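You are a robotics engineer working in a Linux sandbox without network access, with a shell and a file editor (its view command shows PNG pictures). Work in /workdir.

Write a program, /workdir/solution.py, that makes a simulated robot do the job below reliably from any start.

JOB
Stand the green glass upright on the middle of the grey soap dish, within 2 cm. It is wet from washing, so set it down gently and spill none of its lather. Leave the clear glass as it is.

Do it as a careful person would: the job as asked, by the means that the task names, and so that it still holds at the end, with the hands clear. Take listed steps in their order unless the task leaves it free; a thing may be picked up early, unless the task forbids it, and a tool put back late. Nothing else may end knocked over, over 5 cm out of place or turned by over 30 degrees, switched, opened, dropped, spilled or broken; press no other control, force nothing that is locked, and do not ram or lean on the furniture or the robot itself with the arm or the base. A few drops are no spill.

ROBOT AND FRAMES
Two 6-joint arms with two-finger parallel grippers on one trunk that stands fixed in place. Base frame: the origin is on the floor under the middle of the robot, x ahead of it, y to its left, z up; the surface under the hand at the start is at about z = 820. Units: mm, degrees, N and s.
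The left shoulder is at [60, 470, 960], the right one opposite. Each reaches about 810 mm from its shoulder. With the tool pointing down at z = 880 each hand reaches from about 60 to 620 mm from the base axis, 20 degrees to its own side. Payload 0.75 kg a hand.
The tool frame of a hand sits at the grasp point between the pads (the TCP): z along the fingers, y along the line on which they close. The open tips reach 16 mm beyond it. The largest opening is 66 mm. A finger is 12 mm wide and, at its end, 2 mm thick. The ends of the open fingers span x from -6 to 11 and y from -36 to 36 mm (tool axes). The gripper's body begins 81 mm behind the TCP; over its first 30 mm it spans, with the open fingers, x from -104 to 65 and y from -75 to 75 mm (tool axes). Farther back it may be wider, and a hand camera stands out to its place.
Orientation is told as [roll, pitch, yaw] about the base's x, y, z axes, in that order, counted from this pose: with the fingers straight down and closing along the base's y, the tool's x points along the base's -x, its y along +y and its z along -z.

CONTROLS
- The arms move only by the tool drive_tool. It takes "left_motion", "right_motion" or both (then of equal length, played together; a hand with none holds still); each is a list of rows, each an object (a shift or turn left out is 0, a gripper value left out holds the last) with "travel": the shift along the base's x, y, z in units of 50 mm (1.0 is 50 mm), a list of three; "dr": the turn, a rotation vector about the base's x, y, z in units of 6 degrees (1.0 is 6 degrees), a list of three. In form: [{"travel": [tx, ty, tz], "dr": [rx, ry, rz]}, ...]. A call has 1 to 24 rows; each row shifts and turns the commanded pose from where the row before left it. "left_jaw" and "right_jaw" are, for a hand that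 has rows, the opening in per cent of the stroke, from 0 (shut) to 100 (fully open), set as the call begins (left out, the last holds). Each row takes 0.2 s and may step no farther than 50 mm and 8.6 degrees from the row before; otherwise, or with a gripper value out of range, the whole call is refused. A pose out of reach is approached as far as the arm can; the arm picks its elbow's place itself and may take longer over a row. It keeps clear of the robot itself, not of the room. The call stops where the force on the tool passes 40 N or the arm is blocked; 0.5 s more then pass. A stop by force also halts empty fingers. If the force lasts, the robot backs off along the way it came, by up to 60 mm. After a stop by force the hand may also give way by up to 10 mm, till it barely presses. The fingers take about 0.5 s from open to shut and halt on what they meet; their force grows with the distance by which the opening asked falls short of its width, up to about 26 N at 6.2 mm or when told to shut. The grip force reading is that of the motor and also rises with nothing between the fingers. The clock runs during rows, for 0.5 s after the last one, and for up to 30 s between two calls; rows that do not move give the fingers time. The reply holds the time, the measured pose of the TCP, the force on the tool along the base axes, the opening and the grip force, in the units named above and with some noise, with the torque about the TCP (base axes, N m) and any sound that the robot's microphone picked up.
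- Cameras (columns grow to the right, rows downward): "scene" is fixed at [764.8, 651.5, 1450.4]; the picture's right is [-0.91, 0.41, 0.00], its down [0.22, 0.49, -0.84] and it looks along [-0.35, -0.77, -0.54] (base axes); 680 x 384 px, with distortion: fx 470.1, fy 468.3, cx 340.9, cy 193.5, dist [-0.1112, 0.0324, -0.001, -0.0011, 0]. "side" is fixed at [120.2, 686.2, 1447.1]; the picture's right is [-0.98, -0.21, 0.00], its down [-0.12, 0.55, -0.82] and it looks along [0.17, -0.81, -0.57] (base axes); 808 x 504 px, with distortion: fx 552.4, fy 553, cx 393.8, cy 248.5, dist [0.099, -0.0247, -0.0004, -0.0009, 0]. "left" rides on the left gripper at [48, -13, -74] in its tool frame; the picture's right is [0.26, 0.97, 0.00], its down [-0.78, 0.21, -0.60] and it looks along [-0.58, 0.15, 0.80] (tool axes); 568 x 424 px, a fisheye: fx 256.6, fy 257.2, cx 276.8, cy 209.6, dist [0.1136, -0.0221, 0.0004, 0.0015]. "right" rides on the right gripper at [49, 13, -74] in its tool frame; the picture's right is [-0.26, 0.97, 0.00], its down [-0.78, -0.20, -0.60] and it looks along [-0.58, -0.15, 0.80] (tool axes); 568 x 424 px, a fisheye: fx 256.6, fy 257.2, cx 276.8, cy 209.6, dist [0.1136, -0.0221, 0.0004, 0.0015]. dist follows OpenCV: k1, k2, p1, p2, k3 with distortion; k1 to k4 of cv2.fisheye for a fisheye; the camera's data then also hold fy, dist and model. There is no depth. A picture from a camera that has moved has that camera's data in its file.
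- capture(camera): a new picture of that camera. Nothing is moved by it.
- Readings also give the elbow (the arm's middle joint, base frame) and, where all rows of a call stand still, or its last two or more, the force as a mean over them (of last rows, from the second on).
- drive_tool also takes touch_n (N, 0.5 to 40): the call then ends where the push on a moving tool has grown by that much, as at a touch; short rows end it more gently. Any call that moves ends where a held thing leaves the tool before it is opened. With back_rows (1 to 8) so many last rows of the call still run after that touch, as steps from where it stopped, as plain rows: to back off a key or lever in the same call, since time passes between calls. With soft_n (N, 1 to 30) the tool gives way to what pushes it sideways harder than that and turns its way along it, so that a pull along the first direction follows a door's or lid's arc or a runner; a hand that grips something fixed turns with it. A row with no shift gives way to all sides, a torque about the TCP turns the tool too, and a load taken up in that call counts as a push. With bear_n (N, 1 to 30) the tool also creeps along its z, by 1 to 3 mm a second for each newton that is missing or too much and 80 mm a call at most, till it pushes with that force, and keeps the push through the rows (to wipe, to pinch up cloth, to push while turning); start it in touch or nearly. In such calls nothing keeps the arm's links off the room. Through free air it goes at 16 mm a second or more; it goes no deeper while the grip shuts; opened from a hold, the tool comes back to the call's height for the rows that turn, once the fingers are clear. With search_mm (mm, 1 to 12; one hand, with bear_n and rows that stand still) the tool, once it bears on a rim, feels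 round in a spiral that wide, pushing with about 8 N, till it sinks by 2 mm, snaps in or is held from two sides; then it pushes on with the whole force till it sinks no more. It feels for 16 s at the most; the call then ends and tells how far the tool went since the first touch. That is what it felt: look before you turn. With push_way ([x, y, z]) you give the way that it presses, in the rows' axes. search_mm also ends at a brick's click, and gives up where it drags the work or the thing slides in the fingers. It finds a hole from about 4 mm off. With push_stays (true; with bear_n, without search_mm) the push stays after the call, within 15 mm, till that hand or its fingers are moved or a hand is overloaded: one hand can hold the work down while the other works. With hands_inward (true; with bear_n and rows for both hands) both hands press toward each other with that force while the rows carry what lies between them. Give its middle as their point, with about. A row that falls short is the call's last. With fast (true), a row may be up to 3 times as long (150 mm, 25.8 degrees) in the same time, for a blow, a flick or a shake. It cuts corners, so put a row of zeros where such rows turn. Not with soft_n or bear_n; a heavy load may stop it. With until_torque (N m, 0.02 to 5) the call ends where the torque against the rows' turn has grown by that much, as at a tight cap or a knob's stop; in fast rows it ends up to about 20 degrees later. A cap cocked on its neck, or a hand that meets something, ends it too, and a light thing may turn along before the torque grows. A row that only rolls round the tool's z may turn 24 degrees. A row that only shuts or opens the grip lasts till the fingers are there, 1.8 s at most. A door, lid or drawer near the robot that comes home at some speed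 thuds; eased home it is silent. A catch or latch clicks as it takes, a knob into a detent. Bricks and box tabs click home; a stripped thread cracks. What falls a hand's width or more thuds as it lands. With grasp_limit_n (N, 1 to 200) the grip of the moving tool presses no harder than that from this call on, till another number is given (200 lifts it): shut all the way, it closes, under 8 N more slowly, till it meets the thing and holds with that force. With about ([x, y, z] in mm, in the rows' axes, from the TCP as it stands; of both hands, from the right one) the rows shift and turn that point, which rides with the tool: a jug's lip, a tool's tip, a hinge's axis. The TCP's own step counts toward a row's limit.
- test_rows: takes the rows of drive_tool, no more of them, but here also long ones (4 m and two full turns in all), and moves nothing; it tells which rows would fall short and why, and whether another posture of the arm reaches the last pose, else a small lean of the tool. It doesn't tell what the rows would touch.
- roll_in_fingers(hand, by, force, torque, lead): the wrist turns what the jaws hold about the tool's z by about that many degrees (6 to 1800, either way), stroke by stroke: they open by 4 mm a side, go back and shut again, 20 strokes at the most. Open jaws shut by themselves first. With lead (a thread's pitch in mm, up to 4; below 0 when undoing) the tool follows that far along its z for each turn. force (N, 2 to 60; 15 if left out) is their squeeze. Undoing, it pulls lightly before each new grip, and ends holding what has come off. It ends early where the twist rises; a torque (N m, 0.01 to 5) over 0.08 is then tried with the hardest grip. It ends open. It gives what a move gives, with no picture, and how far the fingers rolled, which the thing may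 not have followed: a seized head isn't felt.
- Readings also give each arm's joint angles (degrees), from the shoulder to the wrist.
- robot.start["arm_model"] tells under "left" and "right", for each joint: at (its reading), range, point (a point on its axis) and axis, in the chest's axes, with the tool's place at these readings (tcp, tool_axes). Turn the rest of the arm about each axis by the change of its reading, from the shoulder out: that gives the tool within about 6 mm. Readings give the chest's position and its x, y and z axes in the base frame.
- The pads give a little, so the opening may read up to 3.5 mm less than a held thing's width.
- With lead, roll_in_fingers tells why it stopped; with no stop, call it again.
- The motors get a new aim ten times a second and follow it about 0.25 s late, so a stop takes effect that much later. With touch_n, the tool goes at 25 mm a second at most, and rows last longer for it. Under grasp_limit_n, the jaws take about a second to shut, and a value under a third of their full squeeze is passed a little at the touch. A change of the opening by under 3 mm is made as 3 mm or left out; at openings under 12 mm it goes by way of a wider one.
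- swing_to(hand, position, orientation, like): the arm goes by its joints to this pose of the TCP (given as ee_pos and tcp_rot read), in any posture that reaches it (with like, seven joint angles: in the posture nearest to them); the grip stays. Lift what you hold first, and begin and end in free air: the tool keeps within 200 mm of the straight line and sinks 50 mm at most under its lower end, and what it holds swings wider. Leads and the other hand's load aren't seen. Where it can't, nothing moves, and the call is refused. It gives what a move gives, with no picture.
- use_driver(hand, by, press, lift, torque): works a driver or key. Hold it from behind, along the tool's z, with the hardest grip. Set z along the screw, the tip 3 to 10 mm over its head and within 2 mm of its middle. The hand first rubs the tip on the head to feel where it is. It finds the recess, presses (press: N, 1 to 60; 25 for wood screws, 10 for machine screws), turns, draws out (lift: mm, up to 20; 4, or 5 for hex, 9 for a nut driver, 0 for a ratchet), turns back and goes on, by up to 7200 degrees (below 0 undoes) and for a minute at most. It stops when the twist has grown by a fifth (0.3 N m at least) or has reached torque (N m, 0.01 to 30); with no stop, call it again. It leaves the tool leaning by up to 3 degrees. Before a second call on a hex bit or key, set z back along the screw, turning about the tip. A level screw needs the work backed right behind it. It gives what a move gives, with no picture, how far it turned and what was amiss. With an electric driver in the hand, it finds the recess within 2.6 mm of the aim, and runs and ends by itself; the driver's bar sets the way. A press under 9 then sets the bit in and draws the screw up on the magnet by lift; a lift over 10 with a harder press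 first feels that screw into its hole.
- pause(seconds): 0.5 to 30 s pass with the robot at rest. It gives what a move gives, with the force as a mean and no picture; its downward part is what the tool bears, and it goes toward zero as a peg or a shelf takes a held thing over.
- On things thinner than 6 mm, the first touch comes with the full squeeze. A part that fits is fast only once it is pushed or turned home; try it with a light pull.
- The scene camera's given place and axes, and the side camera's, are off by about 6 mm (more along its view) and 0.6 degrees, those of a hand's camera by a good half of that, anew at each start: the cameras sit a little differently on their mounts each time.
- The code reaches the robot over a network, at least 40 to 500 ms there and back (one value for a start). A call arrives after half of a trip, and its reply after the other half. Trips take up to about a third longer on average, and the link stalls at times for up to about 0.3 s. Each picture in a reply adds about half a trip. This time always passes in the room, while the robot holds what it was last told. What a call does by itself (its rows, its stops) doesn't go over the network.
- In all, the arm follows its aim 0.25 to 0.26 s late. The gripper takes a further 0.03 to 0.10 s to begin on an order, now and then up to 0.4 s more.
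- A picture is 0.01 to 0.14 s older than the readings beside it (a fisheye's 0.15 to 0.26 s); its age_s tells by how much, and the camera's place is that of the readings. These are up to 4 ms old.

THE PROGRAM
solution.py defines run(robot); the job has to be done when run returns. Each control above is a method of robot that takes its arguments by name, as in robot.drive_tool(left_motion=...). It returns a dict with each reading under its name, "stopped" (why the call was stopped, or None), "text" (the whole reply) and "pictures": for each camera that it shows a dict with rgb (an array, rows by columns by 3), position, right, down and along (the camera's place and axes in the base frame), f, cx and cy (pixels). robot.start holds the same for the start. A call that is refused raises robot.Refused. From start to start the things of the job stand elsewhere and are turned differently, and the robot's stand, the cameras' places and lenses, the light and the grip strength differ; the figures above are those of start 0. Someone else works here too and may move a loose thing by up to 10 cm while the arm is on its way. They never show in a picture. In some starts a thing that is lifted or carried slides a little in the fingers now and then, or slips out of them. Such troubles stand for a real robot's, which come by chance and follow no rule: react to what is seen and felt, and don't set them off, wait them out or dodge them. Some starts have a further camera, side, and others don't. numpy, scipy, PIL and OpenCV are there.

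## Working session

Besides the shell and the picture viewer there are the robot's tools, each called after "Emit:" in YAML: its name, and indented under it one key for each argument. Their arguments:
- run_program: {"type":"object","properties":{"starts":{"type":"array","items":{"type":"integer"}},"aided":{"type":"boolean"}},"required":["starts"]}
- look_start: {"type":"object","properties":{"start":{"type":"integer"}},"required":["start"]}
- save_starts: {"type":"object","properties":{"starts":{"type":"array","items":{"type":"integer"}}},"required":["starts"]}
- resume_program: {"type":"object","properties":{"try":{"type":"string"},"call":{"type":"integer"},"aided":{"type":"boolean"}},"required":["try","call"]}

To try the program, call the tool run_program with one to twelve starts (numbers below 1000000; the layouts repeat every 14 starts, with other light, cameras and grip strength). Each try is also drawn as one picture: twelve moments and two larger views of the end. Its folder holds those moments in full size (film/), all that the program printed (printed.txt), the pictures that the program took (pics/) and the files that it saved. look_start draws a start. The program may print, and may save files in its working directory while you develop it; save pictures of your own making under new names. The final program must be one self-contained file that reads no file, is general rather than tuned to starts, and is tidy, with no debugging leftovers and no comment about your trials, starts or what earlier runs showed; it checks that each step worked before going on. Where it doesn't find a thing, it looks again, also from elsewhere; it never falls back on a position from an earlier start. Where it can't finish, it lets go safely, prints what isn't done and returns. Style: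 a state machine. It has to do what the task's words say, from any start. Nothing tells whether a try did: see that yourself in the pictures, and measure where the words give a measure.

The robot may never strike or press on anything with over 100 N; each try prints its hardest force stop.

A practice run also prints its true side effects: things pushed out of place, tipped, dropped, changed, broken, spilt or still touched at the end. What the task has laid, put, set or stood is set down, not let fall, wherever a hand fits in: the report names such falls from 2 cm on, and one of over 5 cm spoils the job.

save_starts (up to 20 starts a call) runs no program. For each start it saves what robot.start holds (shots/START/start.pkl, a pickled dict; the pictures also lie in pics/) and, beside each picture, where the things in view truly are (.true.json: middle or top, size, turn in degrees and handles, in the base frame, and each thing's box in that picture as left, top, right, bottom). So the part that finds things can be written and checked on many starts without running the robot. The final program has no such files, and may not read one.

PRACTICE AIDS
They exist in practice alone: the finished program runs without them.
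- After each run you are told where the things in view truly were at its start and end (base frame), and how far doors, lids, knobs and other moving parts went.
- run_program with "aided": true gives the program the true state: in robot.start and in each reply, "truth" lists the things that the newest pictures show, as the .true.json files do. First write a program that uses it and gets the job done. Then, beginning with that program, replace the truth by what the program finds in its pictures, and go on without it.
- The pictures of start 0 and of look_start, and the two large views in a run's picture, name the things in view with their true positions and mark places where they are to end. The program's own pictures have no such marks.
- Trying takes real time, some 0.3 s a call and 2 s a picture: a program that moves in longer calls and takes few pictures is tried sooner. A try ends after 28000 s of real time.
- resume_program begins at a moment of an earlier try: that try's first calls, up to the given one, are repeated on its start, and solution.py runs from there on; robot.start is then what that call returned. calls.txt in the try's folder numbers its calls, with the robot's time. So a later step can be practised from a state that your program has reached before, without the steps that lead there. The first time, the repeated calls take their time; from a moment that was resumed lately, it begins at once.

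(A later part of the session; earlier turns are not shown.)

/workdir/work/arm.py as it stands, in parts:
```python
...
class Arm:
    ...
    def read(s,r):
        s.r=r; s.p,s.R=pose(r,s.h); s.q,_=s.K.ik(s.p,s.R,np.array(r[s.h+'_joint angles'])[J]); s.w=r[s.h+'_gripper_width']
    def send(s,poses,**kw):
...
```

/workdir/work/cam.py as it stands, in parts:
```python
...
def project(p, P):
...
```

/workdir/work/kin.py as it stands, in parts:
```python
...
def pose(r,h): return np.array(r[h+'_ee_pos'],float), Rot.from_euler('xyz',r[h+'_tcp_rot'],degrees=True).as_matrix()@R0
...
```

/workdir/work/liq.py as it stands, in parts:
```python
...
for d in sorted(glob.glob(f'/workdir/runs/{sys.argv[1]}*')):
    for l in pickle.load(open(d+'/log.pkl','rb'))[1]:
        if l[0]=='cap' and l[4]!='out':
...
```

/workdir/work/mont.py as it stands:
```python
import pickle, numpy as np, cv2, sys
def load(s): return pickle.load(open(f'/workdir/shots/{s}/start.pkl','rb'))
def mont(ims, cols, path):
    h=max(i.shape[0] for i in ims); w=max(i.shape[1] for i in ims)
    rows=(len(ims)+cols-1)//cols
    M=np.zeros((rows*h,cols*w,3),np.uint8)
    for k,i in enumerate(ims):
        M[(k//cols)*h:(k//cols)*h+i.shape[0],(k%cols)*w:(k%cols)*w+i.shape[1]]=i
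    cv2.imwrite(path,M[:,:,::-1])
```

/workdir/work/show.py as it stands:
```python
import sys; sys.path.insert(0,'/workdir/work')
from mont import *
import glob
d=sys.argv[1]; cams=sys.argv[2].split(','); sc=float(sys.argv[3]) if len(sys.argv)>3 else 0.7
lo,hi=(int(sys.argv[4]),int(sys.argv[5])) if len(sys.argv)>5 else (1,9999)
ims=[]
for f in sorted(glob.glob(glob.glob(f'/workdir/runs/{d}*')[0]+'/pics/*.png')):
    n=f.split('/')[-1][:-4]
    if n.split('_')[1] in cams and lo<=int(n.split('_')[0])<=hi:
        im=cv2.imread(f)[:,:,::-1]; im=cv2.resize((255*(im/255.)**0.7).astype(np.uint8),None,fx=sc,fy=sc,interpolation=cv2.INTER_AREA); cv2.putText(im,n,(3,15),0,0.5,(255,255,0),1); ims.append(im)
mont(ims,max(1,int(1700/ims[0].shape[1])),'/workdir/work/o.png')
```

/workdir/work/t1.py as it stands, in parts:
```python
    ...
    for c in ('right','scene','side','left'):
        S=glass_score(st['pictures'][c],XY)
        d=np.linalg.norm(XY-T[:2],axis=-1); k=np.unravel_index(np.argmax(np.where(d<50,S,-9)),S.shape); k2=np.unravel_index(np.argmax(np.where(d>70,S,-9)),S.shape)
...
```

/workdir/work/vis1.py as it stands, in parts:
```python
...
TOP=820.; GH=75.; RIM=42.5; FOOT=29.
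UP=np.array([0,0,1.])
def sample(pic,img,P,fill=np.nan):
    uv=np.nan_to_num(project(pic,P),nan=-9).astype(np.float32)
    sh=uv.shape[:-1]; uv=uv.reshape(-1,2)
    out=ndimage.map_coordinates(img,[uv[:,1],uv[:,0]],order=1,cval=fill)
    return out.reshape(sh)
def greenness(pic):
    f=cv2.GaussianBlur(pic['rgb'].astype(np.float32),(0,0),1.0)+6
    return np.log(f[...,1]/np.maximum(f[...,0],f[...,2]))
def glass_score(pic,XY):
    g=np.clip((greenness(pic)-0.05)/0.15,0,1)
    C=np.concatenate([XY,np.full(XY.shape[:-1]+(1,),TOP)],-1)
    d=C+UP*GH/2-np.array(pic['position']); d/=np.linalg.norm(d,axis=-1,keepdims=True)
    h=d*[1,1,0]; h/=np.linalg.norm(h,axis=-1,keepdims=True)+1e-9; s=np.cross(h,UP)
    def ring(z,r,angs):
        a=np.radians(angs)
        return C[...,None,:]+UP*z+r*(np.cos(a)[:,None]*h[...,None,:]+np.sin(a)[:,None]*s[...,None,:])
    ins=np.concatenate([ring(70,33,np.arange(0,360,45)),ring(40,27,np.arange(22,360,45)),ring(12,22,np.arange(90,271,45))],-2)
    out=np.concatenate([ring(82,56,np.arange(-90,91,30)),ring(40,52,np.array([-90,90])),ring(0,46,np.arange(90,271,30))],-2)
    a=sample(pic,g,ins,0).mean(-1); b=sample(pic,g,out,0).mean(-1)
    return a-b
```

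View /workdir/work/o.png

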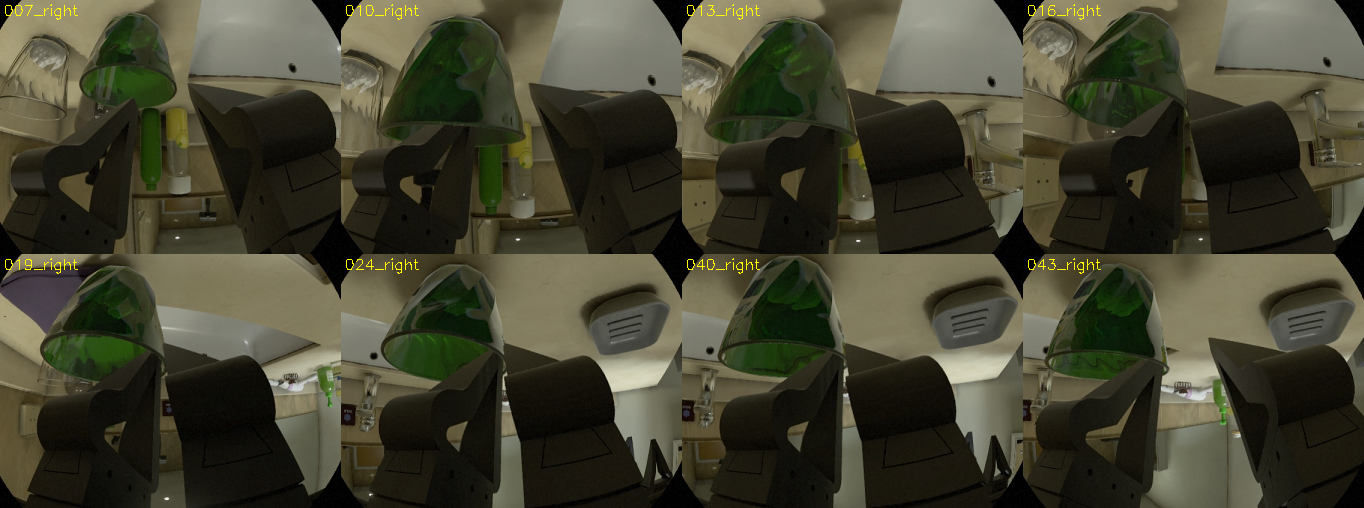

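```bash
cd /workdir/work; python show.py 010_start5 right 0.6; cp o.png o1.png; python show.py 007_start8 right 0.6; cp o.png o2.png; python show.py 003 right,left 0.6
```

```text
(no output)
```

View /workdir/work/o1.png

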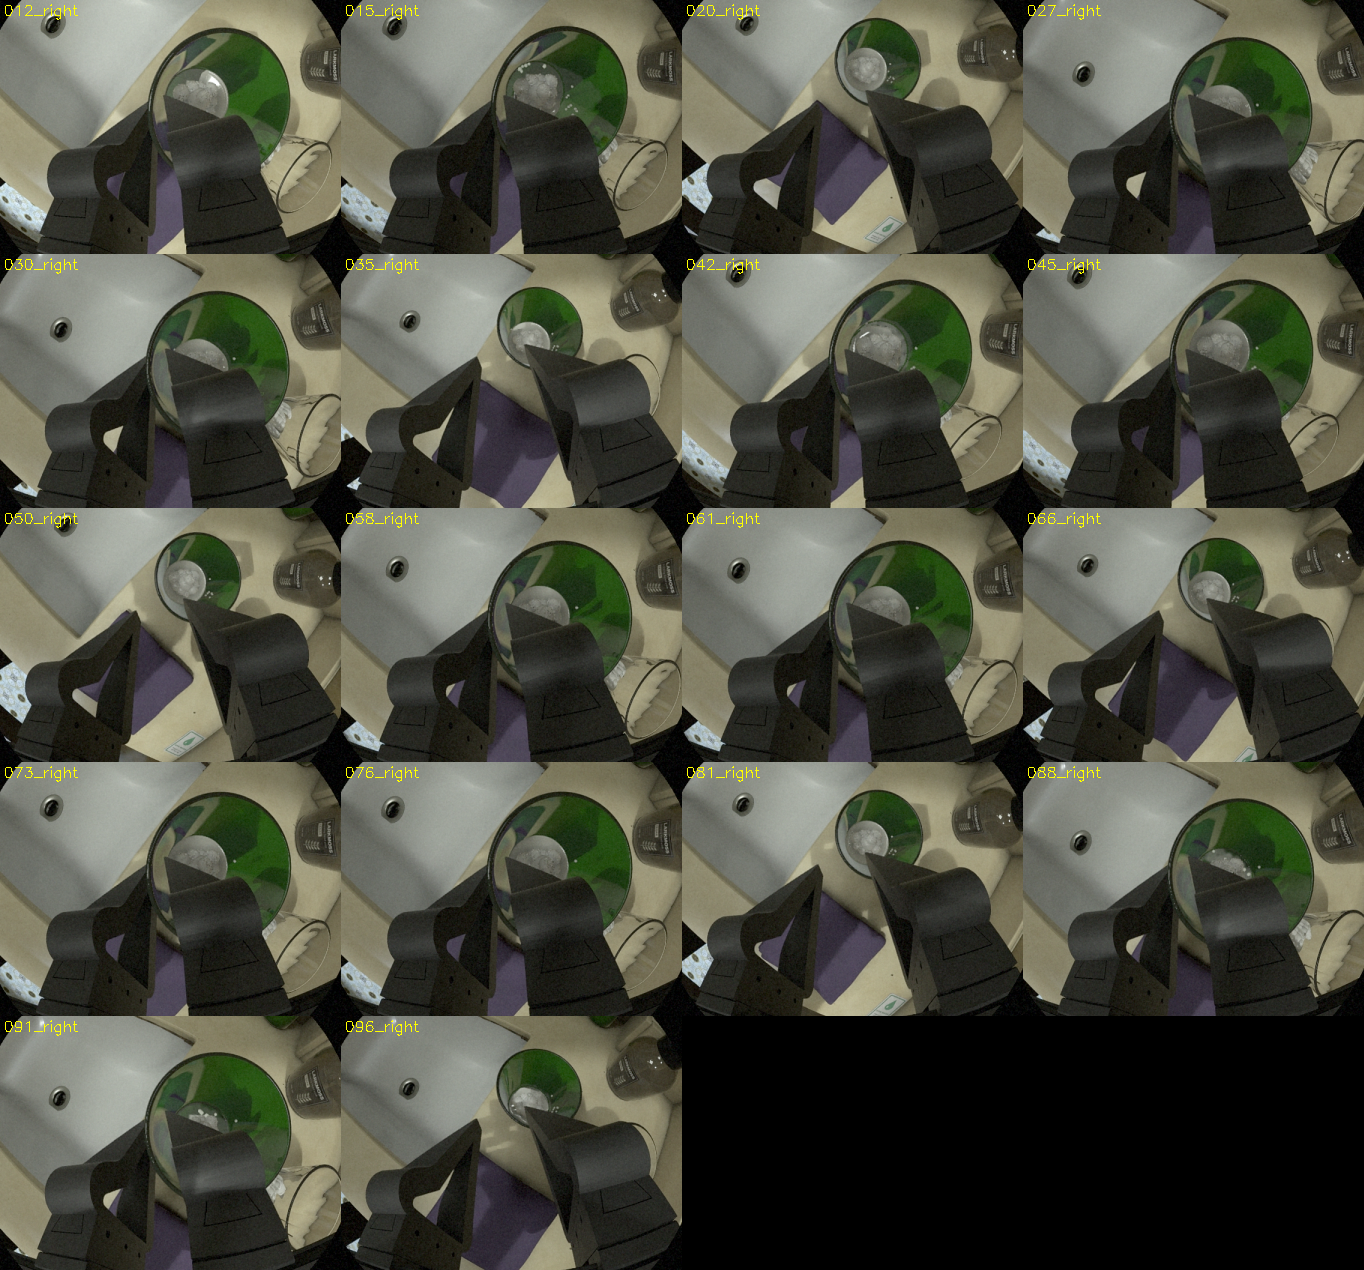

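View /workdir/work/o2.png

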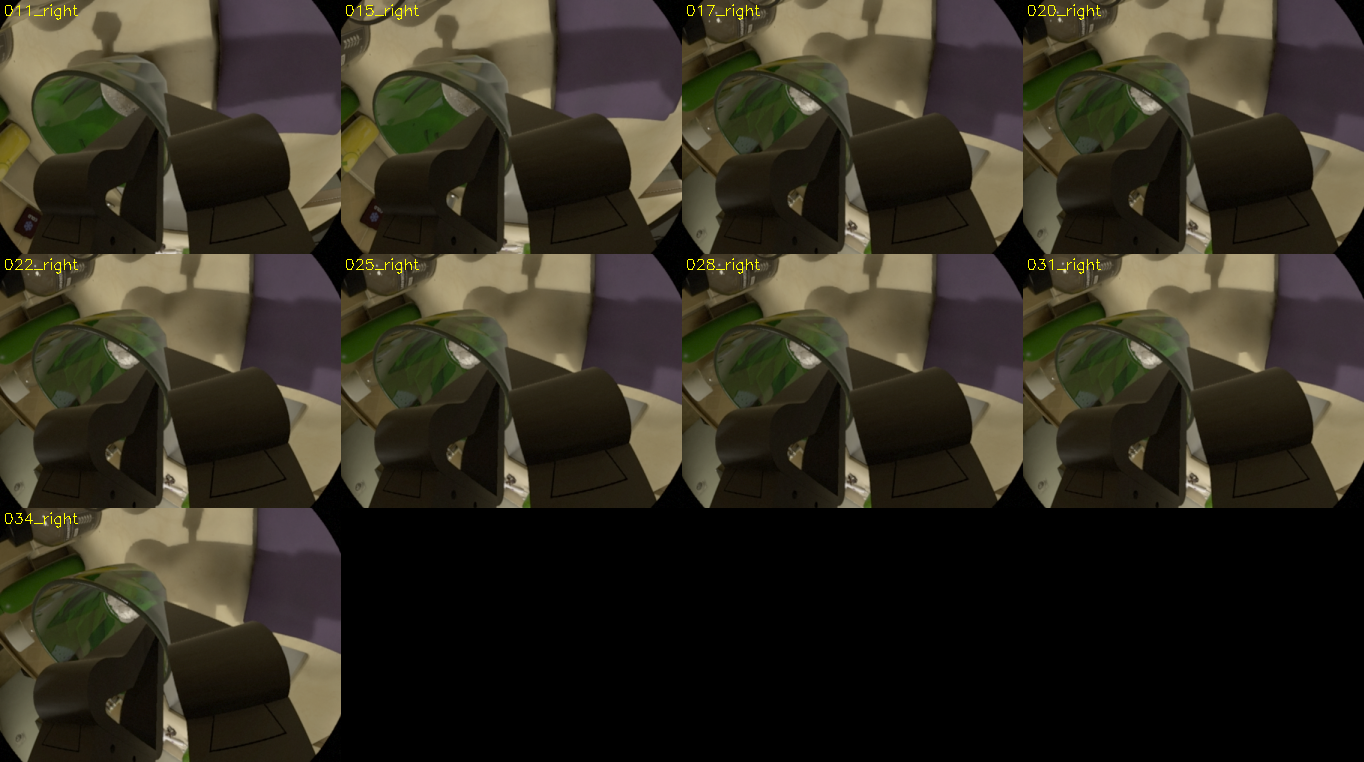

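```bash
cd /workdir/work; cat > vis2.py <<'EOF'
import numpy as np, cv2
from scipy import ndimage, optimize
from cam import project
from vis1 import sample, greenness, TOP, GH, RIM, UP
DISC=24.; DISC_DEPTH=62.
def unit(v): return v/np.linalg.norm(v,axis=-1,keepdims=True)
def basis(n):
    a=unit(np.cross([0,1.,0],n)); return a,np.cross(n,a)
def spokes(n,k):
    a,b=basis(n); t=np.arange(k)*2*np.pi/k
    return np.cos(t)[:,None]*a+np.sin(t)[:,None]*b
def logch(pic,w,s=0.8):
    return np.log(cv2.GaussianBlur(pic['rgb'].astype(np.float32)@np.float32(w),(0,0),s)+5)
def plane_map(pic,img,c,n,half,step):
    a,b=basis(n); t=np.arange(-half,half+step/2,step)
    P=c+t[:,None,None]*a+t[None,:,None]*b
    return sample(pic,img,P),P
def ring_search(pic,img,c,n,radius,reach,sign,cap,bonus=None):
    """best centre of a circle in the plane (c,n) whose outside is brighter (sign=1)"""
    half=int(reach+radius+4); M,P=plane_map(pic,img,c,n,half,1.0)
    M=np.nan_to_num(M,nan=np.nanmedian(M) if np.isfinite(M).any() else 0)
    k=int(reach); acc=np.zeros((2*k+1,2*k+1))
    def at(A,r,t):
        i=half+int(round(r*np.cos(t))); j=half+int(round(r*np.sin(t)))
        return A[i-k:i+k+1,j-k:j+k+1]
    T=np.arange(60)*np.pi/30
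    for t in T:
        acc+=np.clip(sign*(at(M,radius+1.5,t)-at(M,radius-1.2,t)),-0.1,cap)/cap/len(T)
    if bonus is not None:
        B=np.nan_to_num(plane_map(pic,bonus,c,n,half,1.0)[0])
        g=np.mean([at(B,r,t) for t in T[::3] for r in (radius-6,radius-14)],0)
        acc=acc*np.clip(g/0.25,0,1)
    i,j=np.unravel_index(np.argmax(acc),acc.shape)
    return acc[i,j],P[half-k+i,half-k+j]
def edges(pic,img,c,n,radius,win,sign,least,k=90):
    S=spokes(n,k); r=np.arange(-win-1,win+1.01,0.25)
    prof=sample(pic,img,c+S[:,None,:]*(radius+r)[None,:,None])
    d=np.nan_to_num(sign*(prof[:,8:]-prof[:,:-8])); r=r[4:-4]
    i=np.argmax(d,1); ok=(d[np.arange(k),i]>least)&(i>0)&(i<len(r)-1)
    return (c+S*(radius+r[i])[:,None])[ok]
def radial(eye,pts,c,n,radius):
    d=pts-eye; x=eye+d*((c-eye)@n/(d@n))[:,None]
    return np.linalg.norm(x-c,axis=1)-radius
def fit_glass(pic,c0,n0,reach,spread=5.):
    eye=np.array(pic['position']); L=logch(pic,[.4,.4,.2]); B=logch(pic,[.3,0,.7]); G=np.clip((greenness(pic)-0.03)/0.1,0,1)
    best=(-1,c0)
    for dz in (0,-3,3,-6,6,-9,9,-12,12,-16,16):
        c=c0+(c0-eye)*dz/((c0-eye)@n0)
        s=ring_search(pic,L,c,n0,RIM,reach,1,0.4,G)
        if s[0]>best[0]: best=s
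    sc,c=best; n=n0; a,b=basis(n0); x=np.r_[c,0,0]
    ds,dc=ring_search(pic,B,c-n0*DISC_DEPTH,n0,DISC,20,-1,0.4)
    dpts=edges(pic,B,dc,n0,DISC,2.5,-1,0.15,60) if ds>0.2 else np.zeros((0,3))
    if len(dpts): v=unit(c-dc); x[3:]=v@a/(v@n0),v@b/(v@n0)
    for win in (3,2,1.5):
        pts=edges(pic,L,c,n,RIM,win,1,0.12)
        def res(x):
            n=unit(n0+a*x[3]+b*x[4])
            return np.r_[radial(eye,pts,x[:3],n,RIM),0.5*radial(eye,dpts,x[:3]-n*DISC_DEPTH,n,DISC),x[3:]/np.radians(spread)*0.3,(x[:3]-best[1])*0.02]
        x=optimize.least_squares(res,x,loss='cauchy',f_scale=0.4,x_scale=[1,1,1,.02,.02]).x
        c=x[:3]; n=unit(n0+a*x[3]+b*x[4])
    r1=radial(eye,pts,c,n,RIM); r2=radial(eye,dpts,c-n*DISC_DEPTH,n,DISC)
    return dict(c=c,n=n,score=sc,rim=np.sum(np.abs(r1)<0.7)/90,disc=np.sum(np.abs(r2)<1.0)/60,ds=ds,pts=pts,dpts=dpts,r2=np.median(r2) if len(r2) else 0)
def draw(pic,f):
    im=(255*(pic['rgb']/255.)**0.7).astype(np.uint8).copy()
    for P,col,rad in ((f['c']+spokes(f['n'],40)*RIM,(255,0,0),1),(f['c']-f['n']*DISC_DEPTH+spokes(f['n'],24)*DISC,(255,0,255),1),(f['pts'],(0,255,255),0),(f['dpts'],(255,255,0),0)):
        for u in project(pic,P):
            if np.isfinite(u).all(): cv2.circle(im,(int(round(u[0])),int(round(u[1]))),rad,col,-1)
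    return im
EOF
cat > t2.py <<'EOF'
from mont import *; from vis2 import *; import glob,time
rng=np.random.default_rng(0); ims=[]
for d in sys.argv[1:]:
    st,log=pickle.load(open(glob.glob(f'../runs/{d}*')[0]+'/log.pkl','rb'))
    for e in log:
        if e[0]=='cap' and e[1] in('right','left'):
            r=e[3]; T=[t for t in r.get('truth',[]) if t['name']=='glass' and t['size'][2]==75]
            if not T: continue
            T=T[0]; c=np.array(T['centre'])+[0,0,38]; pic=r['pictures'][e[1]]
            t0=time.time(); f=fit_glass(pic,c+rng.normal(0,[8,8,3]),UP,30); p,R,w=e[2][e[1]]
            print(d,len(ims),'err',np.round(f['c']-f['n']*38-T['centre'],1),'n',np.round(np.degrees(f['n'][:2]),1),'T',T['tilt'],'tool',np.round(R.T@(f['c']-p),1),'sc %.2f rim %.2f disc %.2f ds %.2f r2 %.1f t %.2f'%(f['score'],f['rim'],f['disc'],f['ds'],f['r2'],time.time()-t0))
            im=draw(pic,f)[:330,130:530].copy(); cv2.putText(im,str(len(ims)),(3,15),0,0.5,(255,255,0),1); ims.append(im)
mont(ims[:20],4,'o.png')
EOF
python t2.py 010_start5
```

```text
010_start5 0 err [ 3.5 -5.5 -4.6] n [-1.5  5.5] T 14 tool [ 1.3 35.3 -3.3] sc 0.61 rim 0.63 disc 0.43 ds 0.59 r2 0.2 t 0.13
010_start5 1 err [  7.5 -11.7 -18. ] n [-14.4  19.5] T 5 tool [ 1.6 33.   9. ] sc 0.64 rim 0.42 disc 0.43 ds 0.53 r2 0.2 t 0.12
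010_start5 2 err [-2.9  1.  -9. ] n [-3.6 -2.7] T 0 tool [ 6.8 32.9 71.2] sc 0.87 rim 0.74 disc 0.27 ds 0.50 r2 -0.3 t 0.10
010_start5 3 err [-0.1  1.5 -9.9] n [-5.9 -0. ] T 2 tool [-0.7 31.1 -7.9] sc 0.67 rim 0.68 disc 0.30 ds 0.41 r2 0.3 t 0.12
010_start5 4 err [-1.3  2.3 -8.5] n [-6.3 -2. ] T 3 tool [-0.6 31.2 -9.3] sc 0.68 rim 0.60 disc 0.27 ds 0.40 r2 0.4 t 0.13
010_start5 5 err [ -0.5   3.6 -12.4] n [-3.8 -1.9] T 0 tool [-3.2 33.4 70.9] sc 0.82 rim 0.69 disc 0.35 ds 0.50 r2 0.1 t 0.11
010_start5 6 err [  0.7  -1.1 -11.6] n [-7.1  1.9] T 1 tool [ 1.3 32.6 -4. ] sc 0.64 rim 0.51 disc 0.33 ds 0.55 r2 0.4 t 0.12
010_start5 7 err [-2.2 -1.7 -9.9] n [-2.6  2. ] T 2 tool [ 1.9 33.7 -5.7] sc 0.66 rim 0.63 disc 0.12 ds 0.51 r2 0.6 t 0.11
010_start5 8 err [ -3.2  -0.4 -11.4] n [-3.6 -0. ] T 0 tool [ 0.8 32.8 67.6] sc 0.83 rim 0.81 disc 0.23 ds 0.57 r2 0.2 t 0.11
010_start5 9 err [-1.9  1.  -9. ] n [-6.2 -0.3] T 2 tool [-0.2 31.4 -9.3] sc 0.74 rim 0.69 disc 0.32 ds 0.47 r2 0.3 t 0.13
010_start5 10 err [ -1.3   0.4 -10.1] n [-5.3  0.5] T 3 tool [-0.  32.4 -7.9] sc 0.75 rim 0.66 disc 0.27 ds 0.46 r2 0.1 t 0.13
010_start5 11 err [ -1.5   1.2 -11.9] n [-3.2  0.7] T 0 tool [-1.1 32.2 69.8] sc 0.84 rim 0.77 disc 0.32 ds 0.52 r2 -0.1 t 0.11
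010_start5 12 err [ -1.3  -0.3 -10.4] n [-4.5  1.3] T 1 tool [ 0.8 32.6 -8.2] sc 0.71 rim 0.61 disc 0.37 ds 0.54 r2 0.1 t 0.11
010_start5 13 err [-1.3 -0.2 -9.7] n [-5.1  0.5] T 2 tool [ 0.5 32.1 -8.9] sc 0.63 rim 0.60 disc 0.35 ds 0.58 r2 0.4 t 0.11
010_start5 14 err [-2.9  0.1 -9.9] n [-3.5  0.3] T 0 tool [-0.4 30.8 65.4] sc 0.85 rim 0.82 disc 0.33 ds 0.54 r2 0.0 t 0.09
010_start5 15 err [-0.8  2.9 -8.3] n [-8.3 -3.8] T 5 tool [ -0.2  30.9 -10.2] sc 0.73 rim 0.64 disc 0.32 ds 0.38 r2 0.3 t 0.10
010_start5 16 err [-1.   3.2 -7.7] n [-10.1  -2.7] T 5 tool [ -0.4  29.8 -10.3] sc 0.72 rim 0.63 disc 0.45 ds 0.35 r2 0.1 t 0.10
010_start5 17 err [-3.4  5.2 -8.4] n [ 1.9 -4.2] T 0 tool [-0.4 33.5 69. ] sc 0.85 rim 0.83 disc 0.28 ds 0.66 r2 0.9 t 0.09
```

View /workdir/work/o.png

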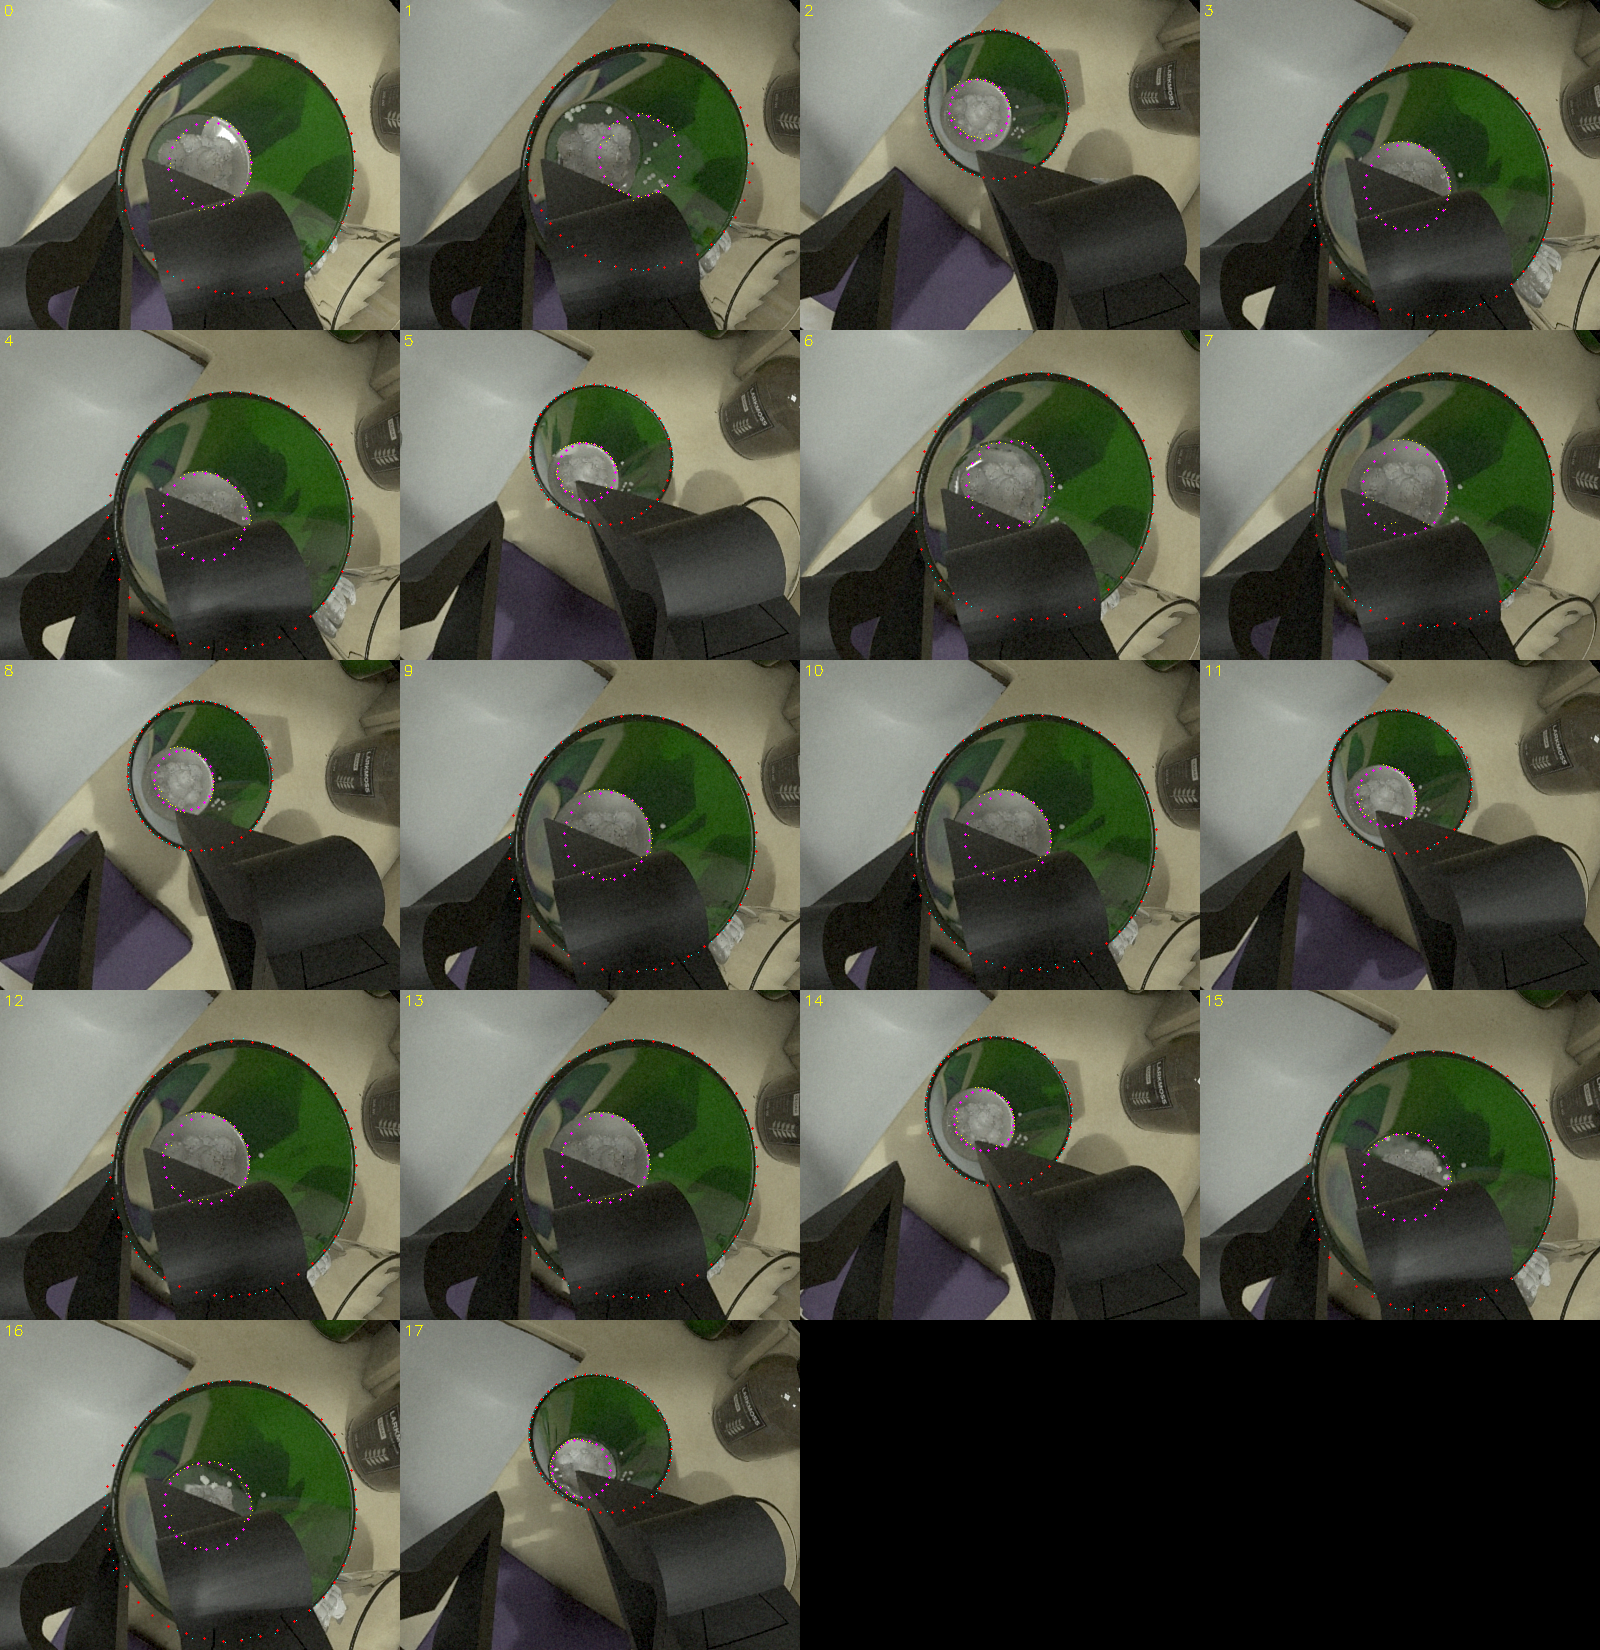

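```bash
cd /workdir/work; sed -i 's/DISC=24./DISC=27./' vis2.py; python t2.py 011_start1 011_start12 010_start12 009 008 | cut -c1-150 | awk 'NR%2==0'; python t2.py 003
```

```text
011_start1 1 err [0.5 3.7 1.4] n [-2.6 -0.4] T 0 tool [12.7 34.2 64.8] sc 0.83 rim 0.84 disc 0.43 ds 0.58 r2 0.7 t 0.08
011_start1 3 err [0.3 2.7 2.9] n [-2.8  0.4] T 0 tool [ 7.  34.7 58.1] sc 0.80 rim 0.81 disc 0.43 ds 0.53 r2 0.4 t 0.08
011_start1 5 err [-2.4  3.4  3.2] n [-0.5  0.5] T 0 tool [ 6.4 33.7 60.8] sc 0.87 rim 0.86 disc 0.62 ds 0.73 r2 -0.3 t 0.08
011_start1 7 err [0.1 4.3 2.4] n [-2.6  0.3] T 0 tool [ 2.9 32.1 60. ] sc 0.83 rim 0.81 disc 0.47 ds 0.57 r2 0.5 t 0.08
011_start1 9 err [-1.3  2.6 -1.6] n [-1.9  1.7] T 0 tool [ 5.8 39.4 48.6] sc 0.81 rim 0.81 disc 0.33 ds 0.58 r2 1.0 t 0.07
011_start1 11 err [ 1.6  2.5 -3.3] n [-2.1  1.7] T 0 tool [ 6.5 23.7 78.6] sc 0.88 rim 0.87 disc 0.32 ds 0.55 r2 1.1 t 0.07
011_start1 13 err [-0.1  3.8  1.3] n [-2.6 -0.1] T 0 tool [ 7.  39.3 34.4] sc 0.80 rim 0.78 disc 0.33 ds 0.53 r2 0.5 t 0.08
011_start1 15 err [-0.3  2.2  4.4] n [-2.4  1.5] T 0 tool [ 1.8 36.7 46. ] sc 0.82 rim 0.74 disc 0.38 ds 0.57 r2 0.8 t 0.08
011_start12 17 err [1.1 4.4 0.4] n [-3.3  3.6] T 0 tool [ 2.9 38.6 58.9] sc 0.80 rim 0.83 disc 0.40 ds 0.56 r2 0.6 t 0.08
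011_start12 19 err [1.4 3.8 0.3] n [-3.4  3.5] T 0 tool [-1.3 37.2 60.4] sc 0.82 rim 0.82 disc 0.47 ds 0.58 r2 0.5 t 0.09
011_start12 21 err [0.5 4.1 0.4] n [-3.3  3.8] T 0 tool [ 0.8 37.5 55. ] sc 0.82 rim 0.81 disc 0.43 ds 0.59 r2 0.6 t 0.10
011_start12 23 err [ 1.1  4.6 -0. ] n [-3.3  3.6] T 0 tool [ 2.  35.9 61.3] sc 0.81 rim 0.82 disc 0.45 ds 0.60 r2 0.6 t 0.10
011_start12 25 err [ 0.2  4.9 -0.5] n [-3.3  3.9] T 0 tool [ 2.2 39.8 60.8] sc 0.81 rim 0.81 disc 0.43 ds 0.55 r2 0.5 t 0.10
011_start12 27 err [0.1 1.7 1.7] n [-0.9  6. ] T 0 tool [ 1.3 43.1 56.2] sc 0.81 rim 0.76 disc 0.32 ds 0.54 r2 0.8 t 0.10
011_start12 29 err [0.2 2.1 1.5] n [-0.9  6. ] T 0 tool [ 4.4 40.4 52.6] sc 0.81 rim 0.77 disc 0.32 ds 0.53 r2 1.0 t 0.10
011_start12 31 err [0.1 2.2 0.7] n [-2.2  5. ] T 0 tool [ 3.5 38.9 53.3] sc 0.82 rim 0.82 disc 0.32 ds 0.52 r2 0.5 t 0.09
010_start12 33 err [1.7 5.  1.9] n [-1.8 -4.3] T 9 tool [  6.6  41.1 -10.1] sc 0.60 rim 0.62 disc 0.40 ds 0.55 r2 0.1 t 0.11
010_start12 35 err [3.6 6.1 0.4] n [-5.   5.3] T 4 tool [  6.9  36.8 -13.1] sc 0.57 rim 0.60 disc 0.27 ds 0.40 r2 0.2 t 0.12
010_start12 37 err [0.5 5.5 0. ] n [-3.  3.] T 0 tool [ 0.  35.4 60. ] sc 0.82 rim 0.82 disc 0.37 ds 0.49 r2 0.7 t 0.09
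010_start12 39 err [2.  6.3 2.1] n [-3.5  2.4] T 5 tool [  9.7  38.9 -19.8] sc 0.55 rim 0.62 disc 0.53 ds 0.43 r2 0.1 t 0.10
010_start12 41 err [0.7 6.2 2.6] n [-2.1  1.3] T 4 tool [  8.4  38.6 -16.8] sc 0.56 rim 0.61 disc 0.40 ds 0.41 r2 0.1 t 0.09
010_start12 43 err [0.4 4.2 0.1] n [-3.   3.5] T 0 tool [ 6.3 35.8 58.1] sc 0.83 rim 0.81 disc 0.38 ds 0.57 r2 0.7 t 0.09
010_start12 45 err [ 5.1  4.6 -0.7] n [-2.5  3.6] T 6 tool [  7.5  39.7 -10.6] sc 0.58 rim 0.60 disc 0.45 ds 0.49 r2 0.4 t 0.11
010_start12 47 err [2.5 7.5 0.3] n [-5.6  3.1] T 5 tool [  6.   36.1 -13.3] sc 0.54 rim 0.62 disc 0.37 ds 0.41 r2 0.2 t 0.09
010_start12 49 err [-0.1  7.2 -0.7] n [-3.6  3.3] T 0 tool [ 0.2 34.1 60.4] sc 0.81 rim 0.81 disc 0.33 ds 0.49 r2 0.6 t 0.09Traceback (most recent call last):
  File "/workdir/work/t2.py", line 4, in <module>
    st,log=pickle.load(open(glob.glob(f'../runs/{d}*')[0]+'/log.pkl','rb'))
                       ~~~~^^^^^^^^^^^^^^^^^^^^^^^^^^^^^^^^^^^^^^^^^^^^^^^
FileNotFoundError: [Errno 2] No such file or directory: '../runs/009_start12/log.pkl'
Traceback (most recent call last):
  File "/workdir/work/t2.py", line 4, in <module>
    st,log=pickle.load(open(glob.glob(f'../runs/{d}*')[0]+'/log.pkl','rb'))
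    ^^^^^^
ValueError: too many values to unpack (expected 2)
```

View /workdir/work/o.png

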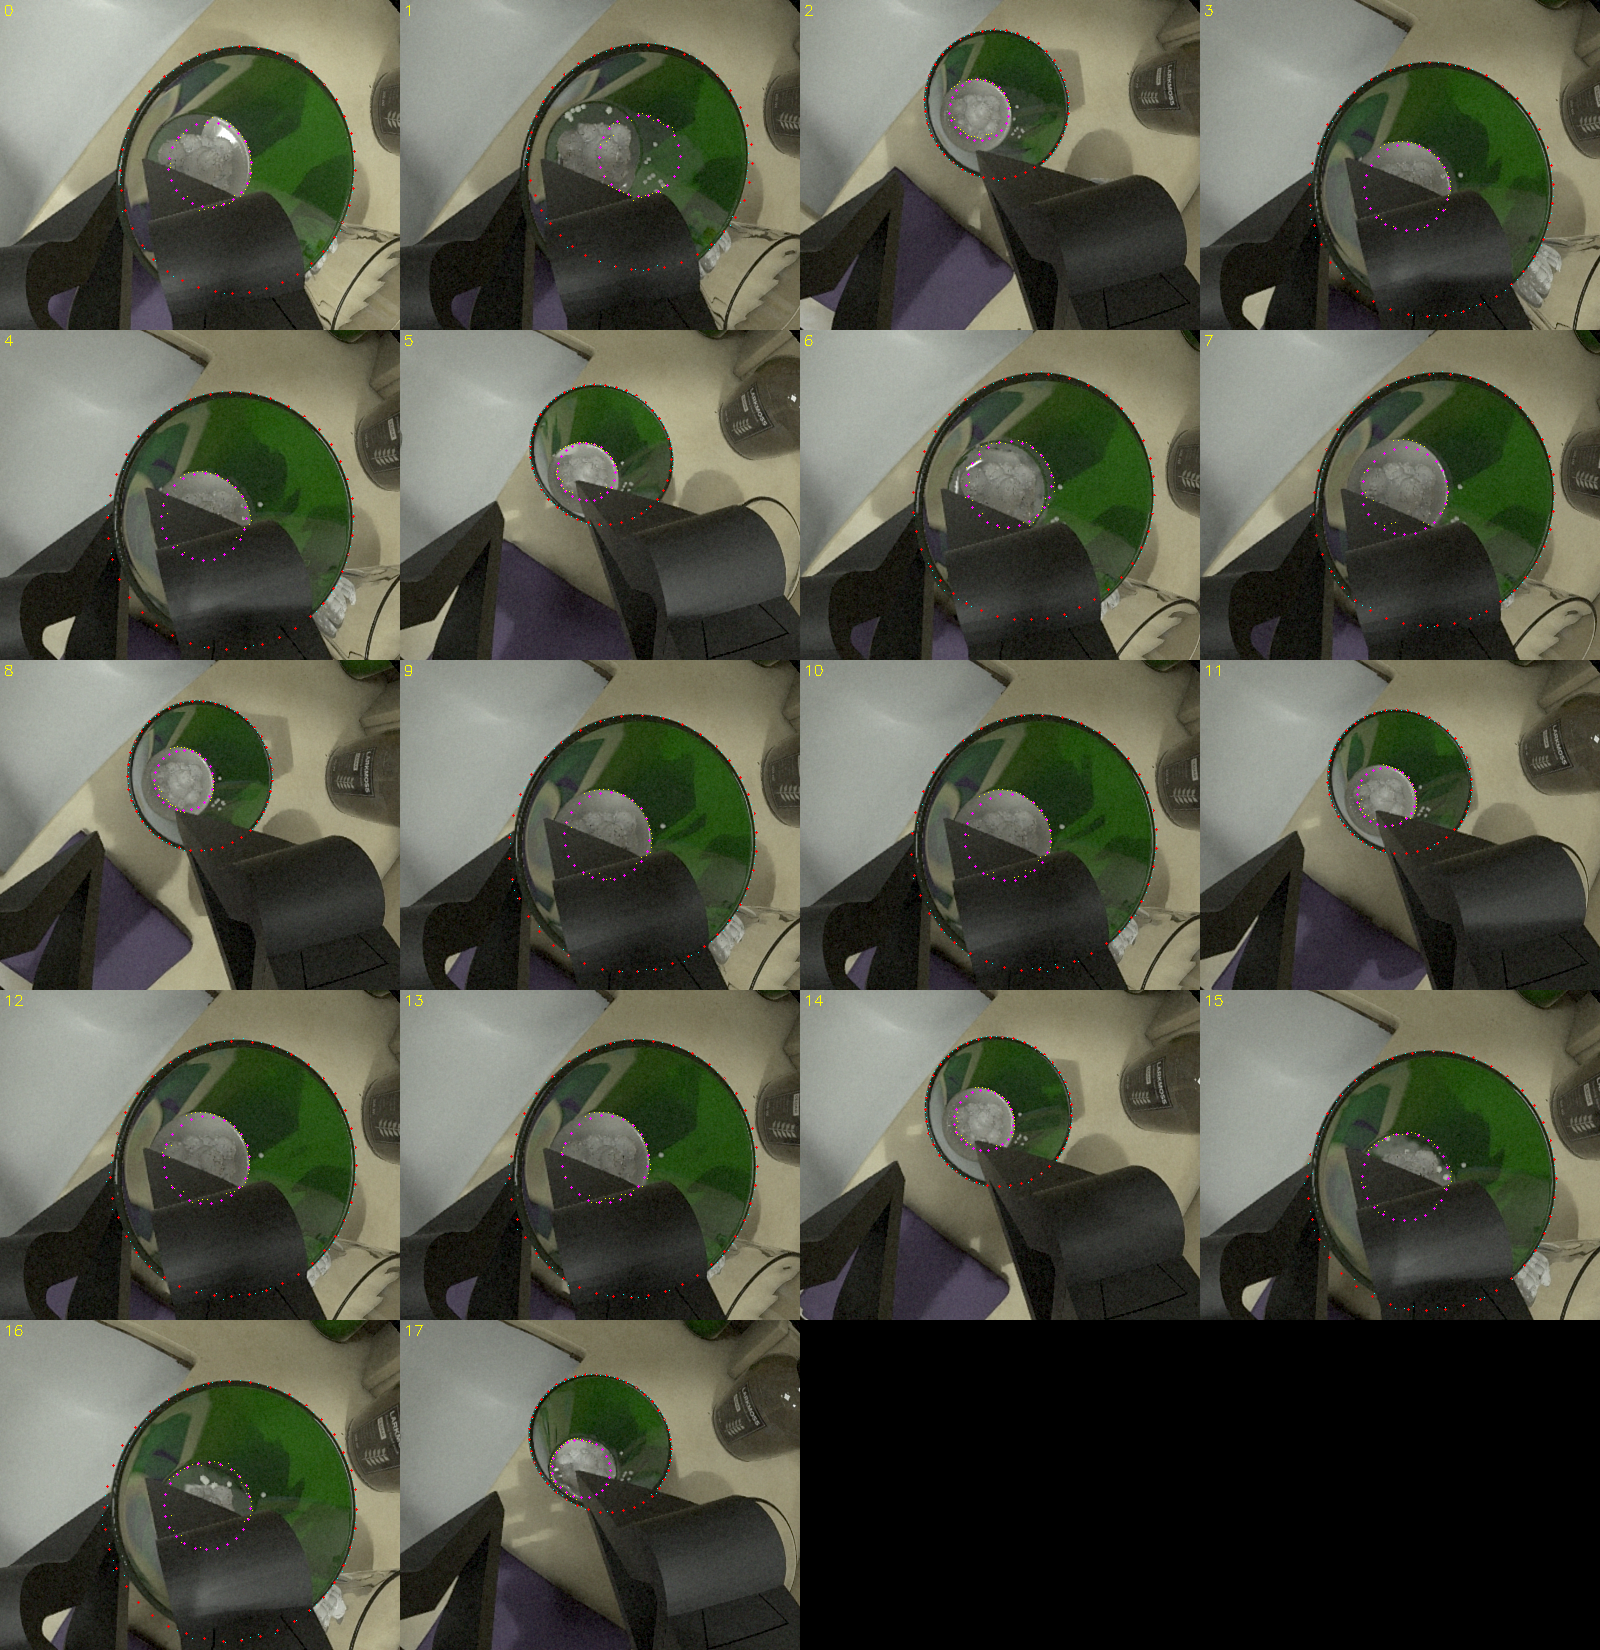

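```bash
cd /workdir/work; cat > t3.py <<'EOF'
from mont import *; from cam import *; from kin import *
ims=[]
for s in (1,5,12,8,20,33):
  for h in ('right','left'):
    st=load(s); pic=st['pictures'][h]; p,R=pose(st,h); w=st[h+'_gripper_width']
    im=cv2.resize((255*(pic['rgb']/255.)**0.55).astype(np.uint8),None,fx=2,fy=2,interpolation=cv2.INTER_CUBIC)
    for sg in (-1,1):
        for P in ([0,sg*w/2,16],[6,sg*w/2,16],[-6,sg*w/2,16],[0,sg*w/2,0]):
            u=(project(pic,p+R@P)+0.5)*2-0.5; cv2.circle(im,(int(u[0]),int(u[1])),2,(255,0,0),-1)
    im=im[220:520,280:840].copy(); cv2.putText(im,f'{s} {h}',(3,15),0,0.5,(255,255,0),1); ims.append(im)
    print(s,h,np.round(R.T@(pic['position']-p),1),w)
mont(ims,2,'o.png')
EOF
python t3.py
```

```text
1 right [ 48.8  12.9 -74.2] 66.0
1 left [ 47.9 -13.  -74.2] 66.0
5 right [ 49.   12.8 -74.3] 66.0
5 left [ 48.1 -13.  -74.2] 66.0
12 right [ 48.9  12.9 -74.3] 66.0
12 left [ 48.2 -12.9 -74.3] 66.0
8 right [ 48.9  12.6 -74.1] 66.0
8 left [ 47.9 -12.7 -74.2] 66.0
20 right [ 48.7  12.9 -74.2] 66.0
20 left [ 48.4 -13.6 -74.3] 66.0
33 right [ 48.4  13.3 -73.9] 66.1
33 left [ 48.9 -13.2 -73.8] 66.1
```

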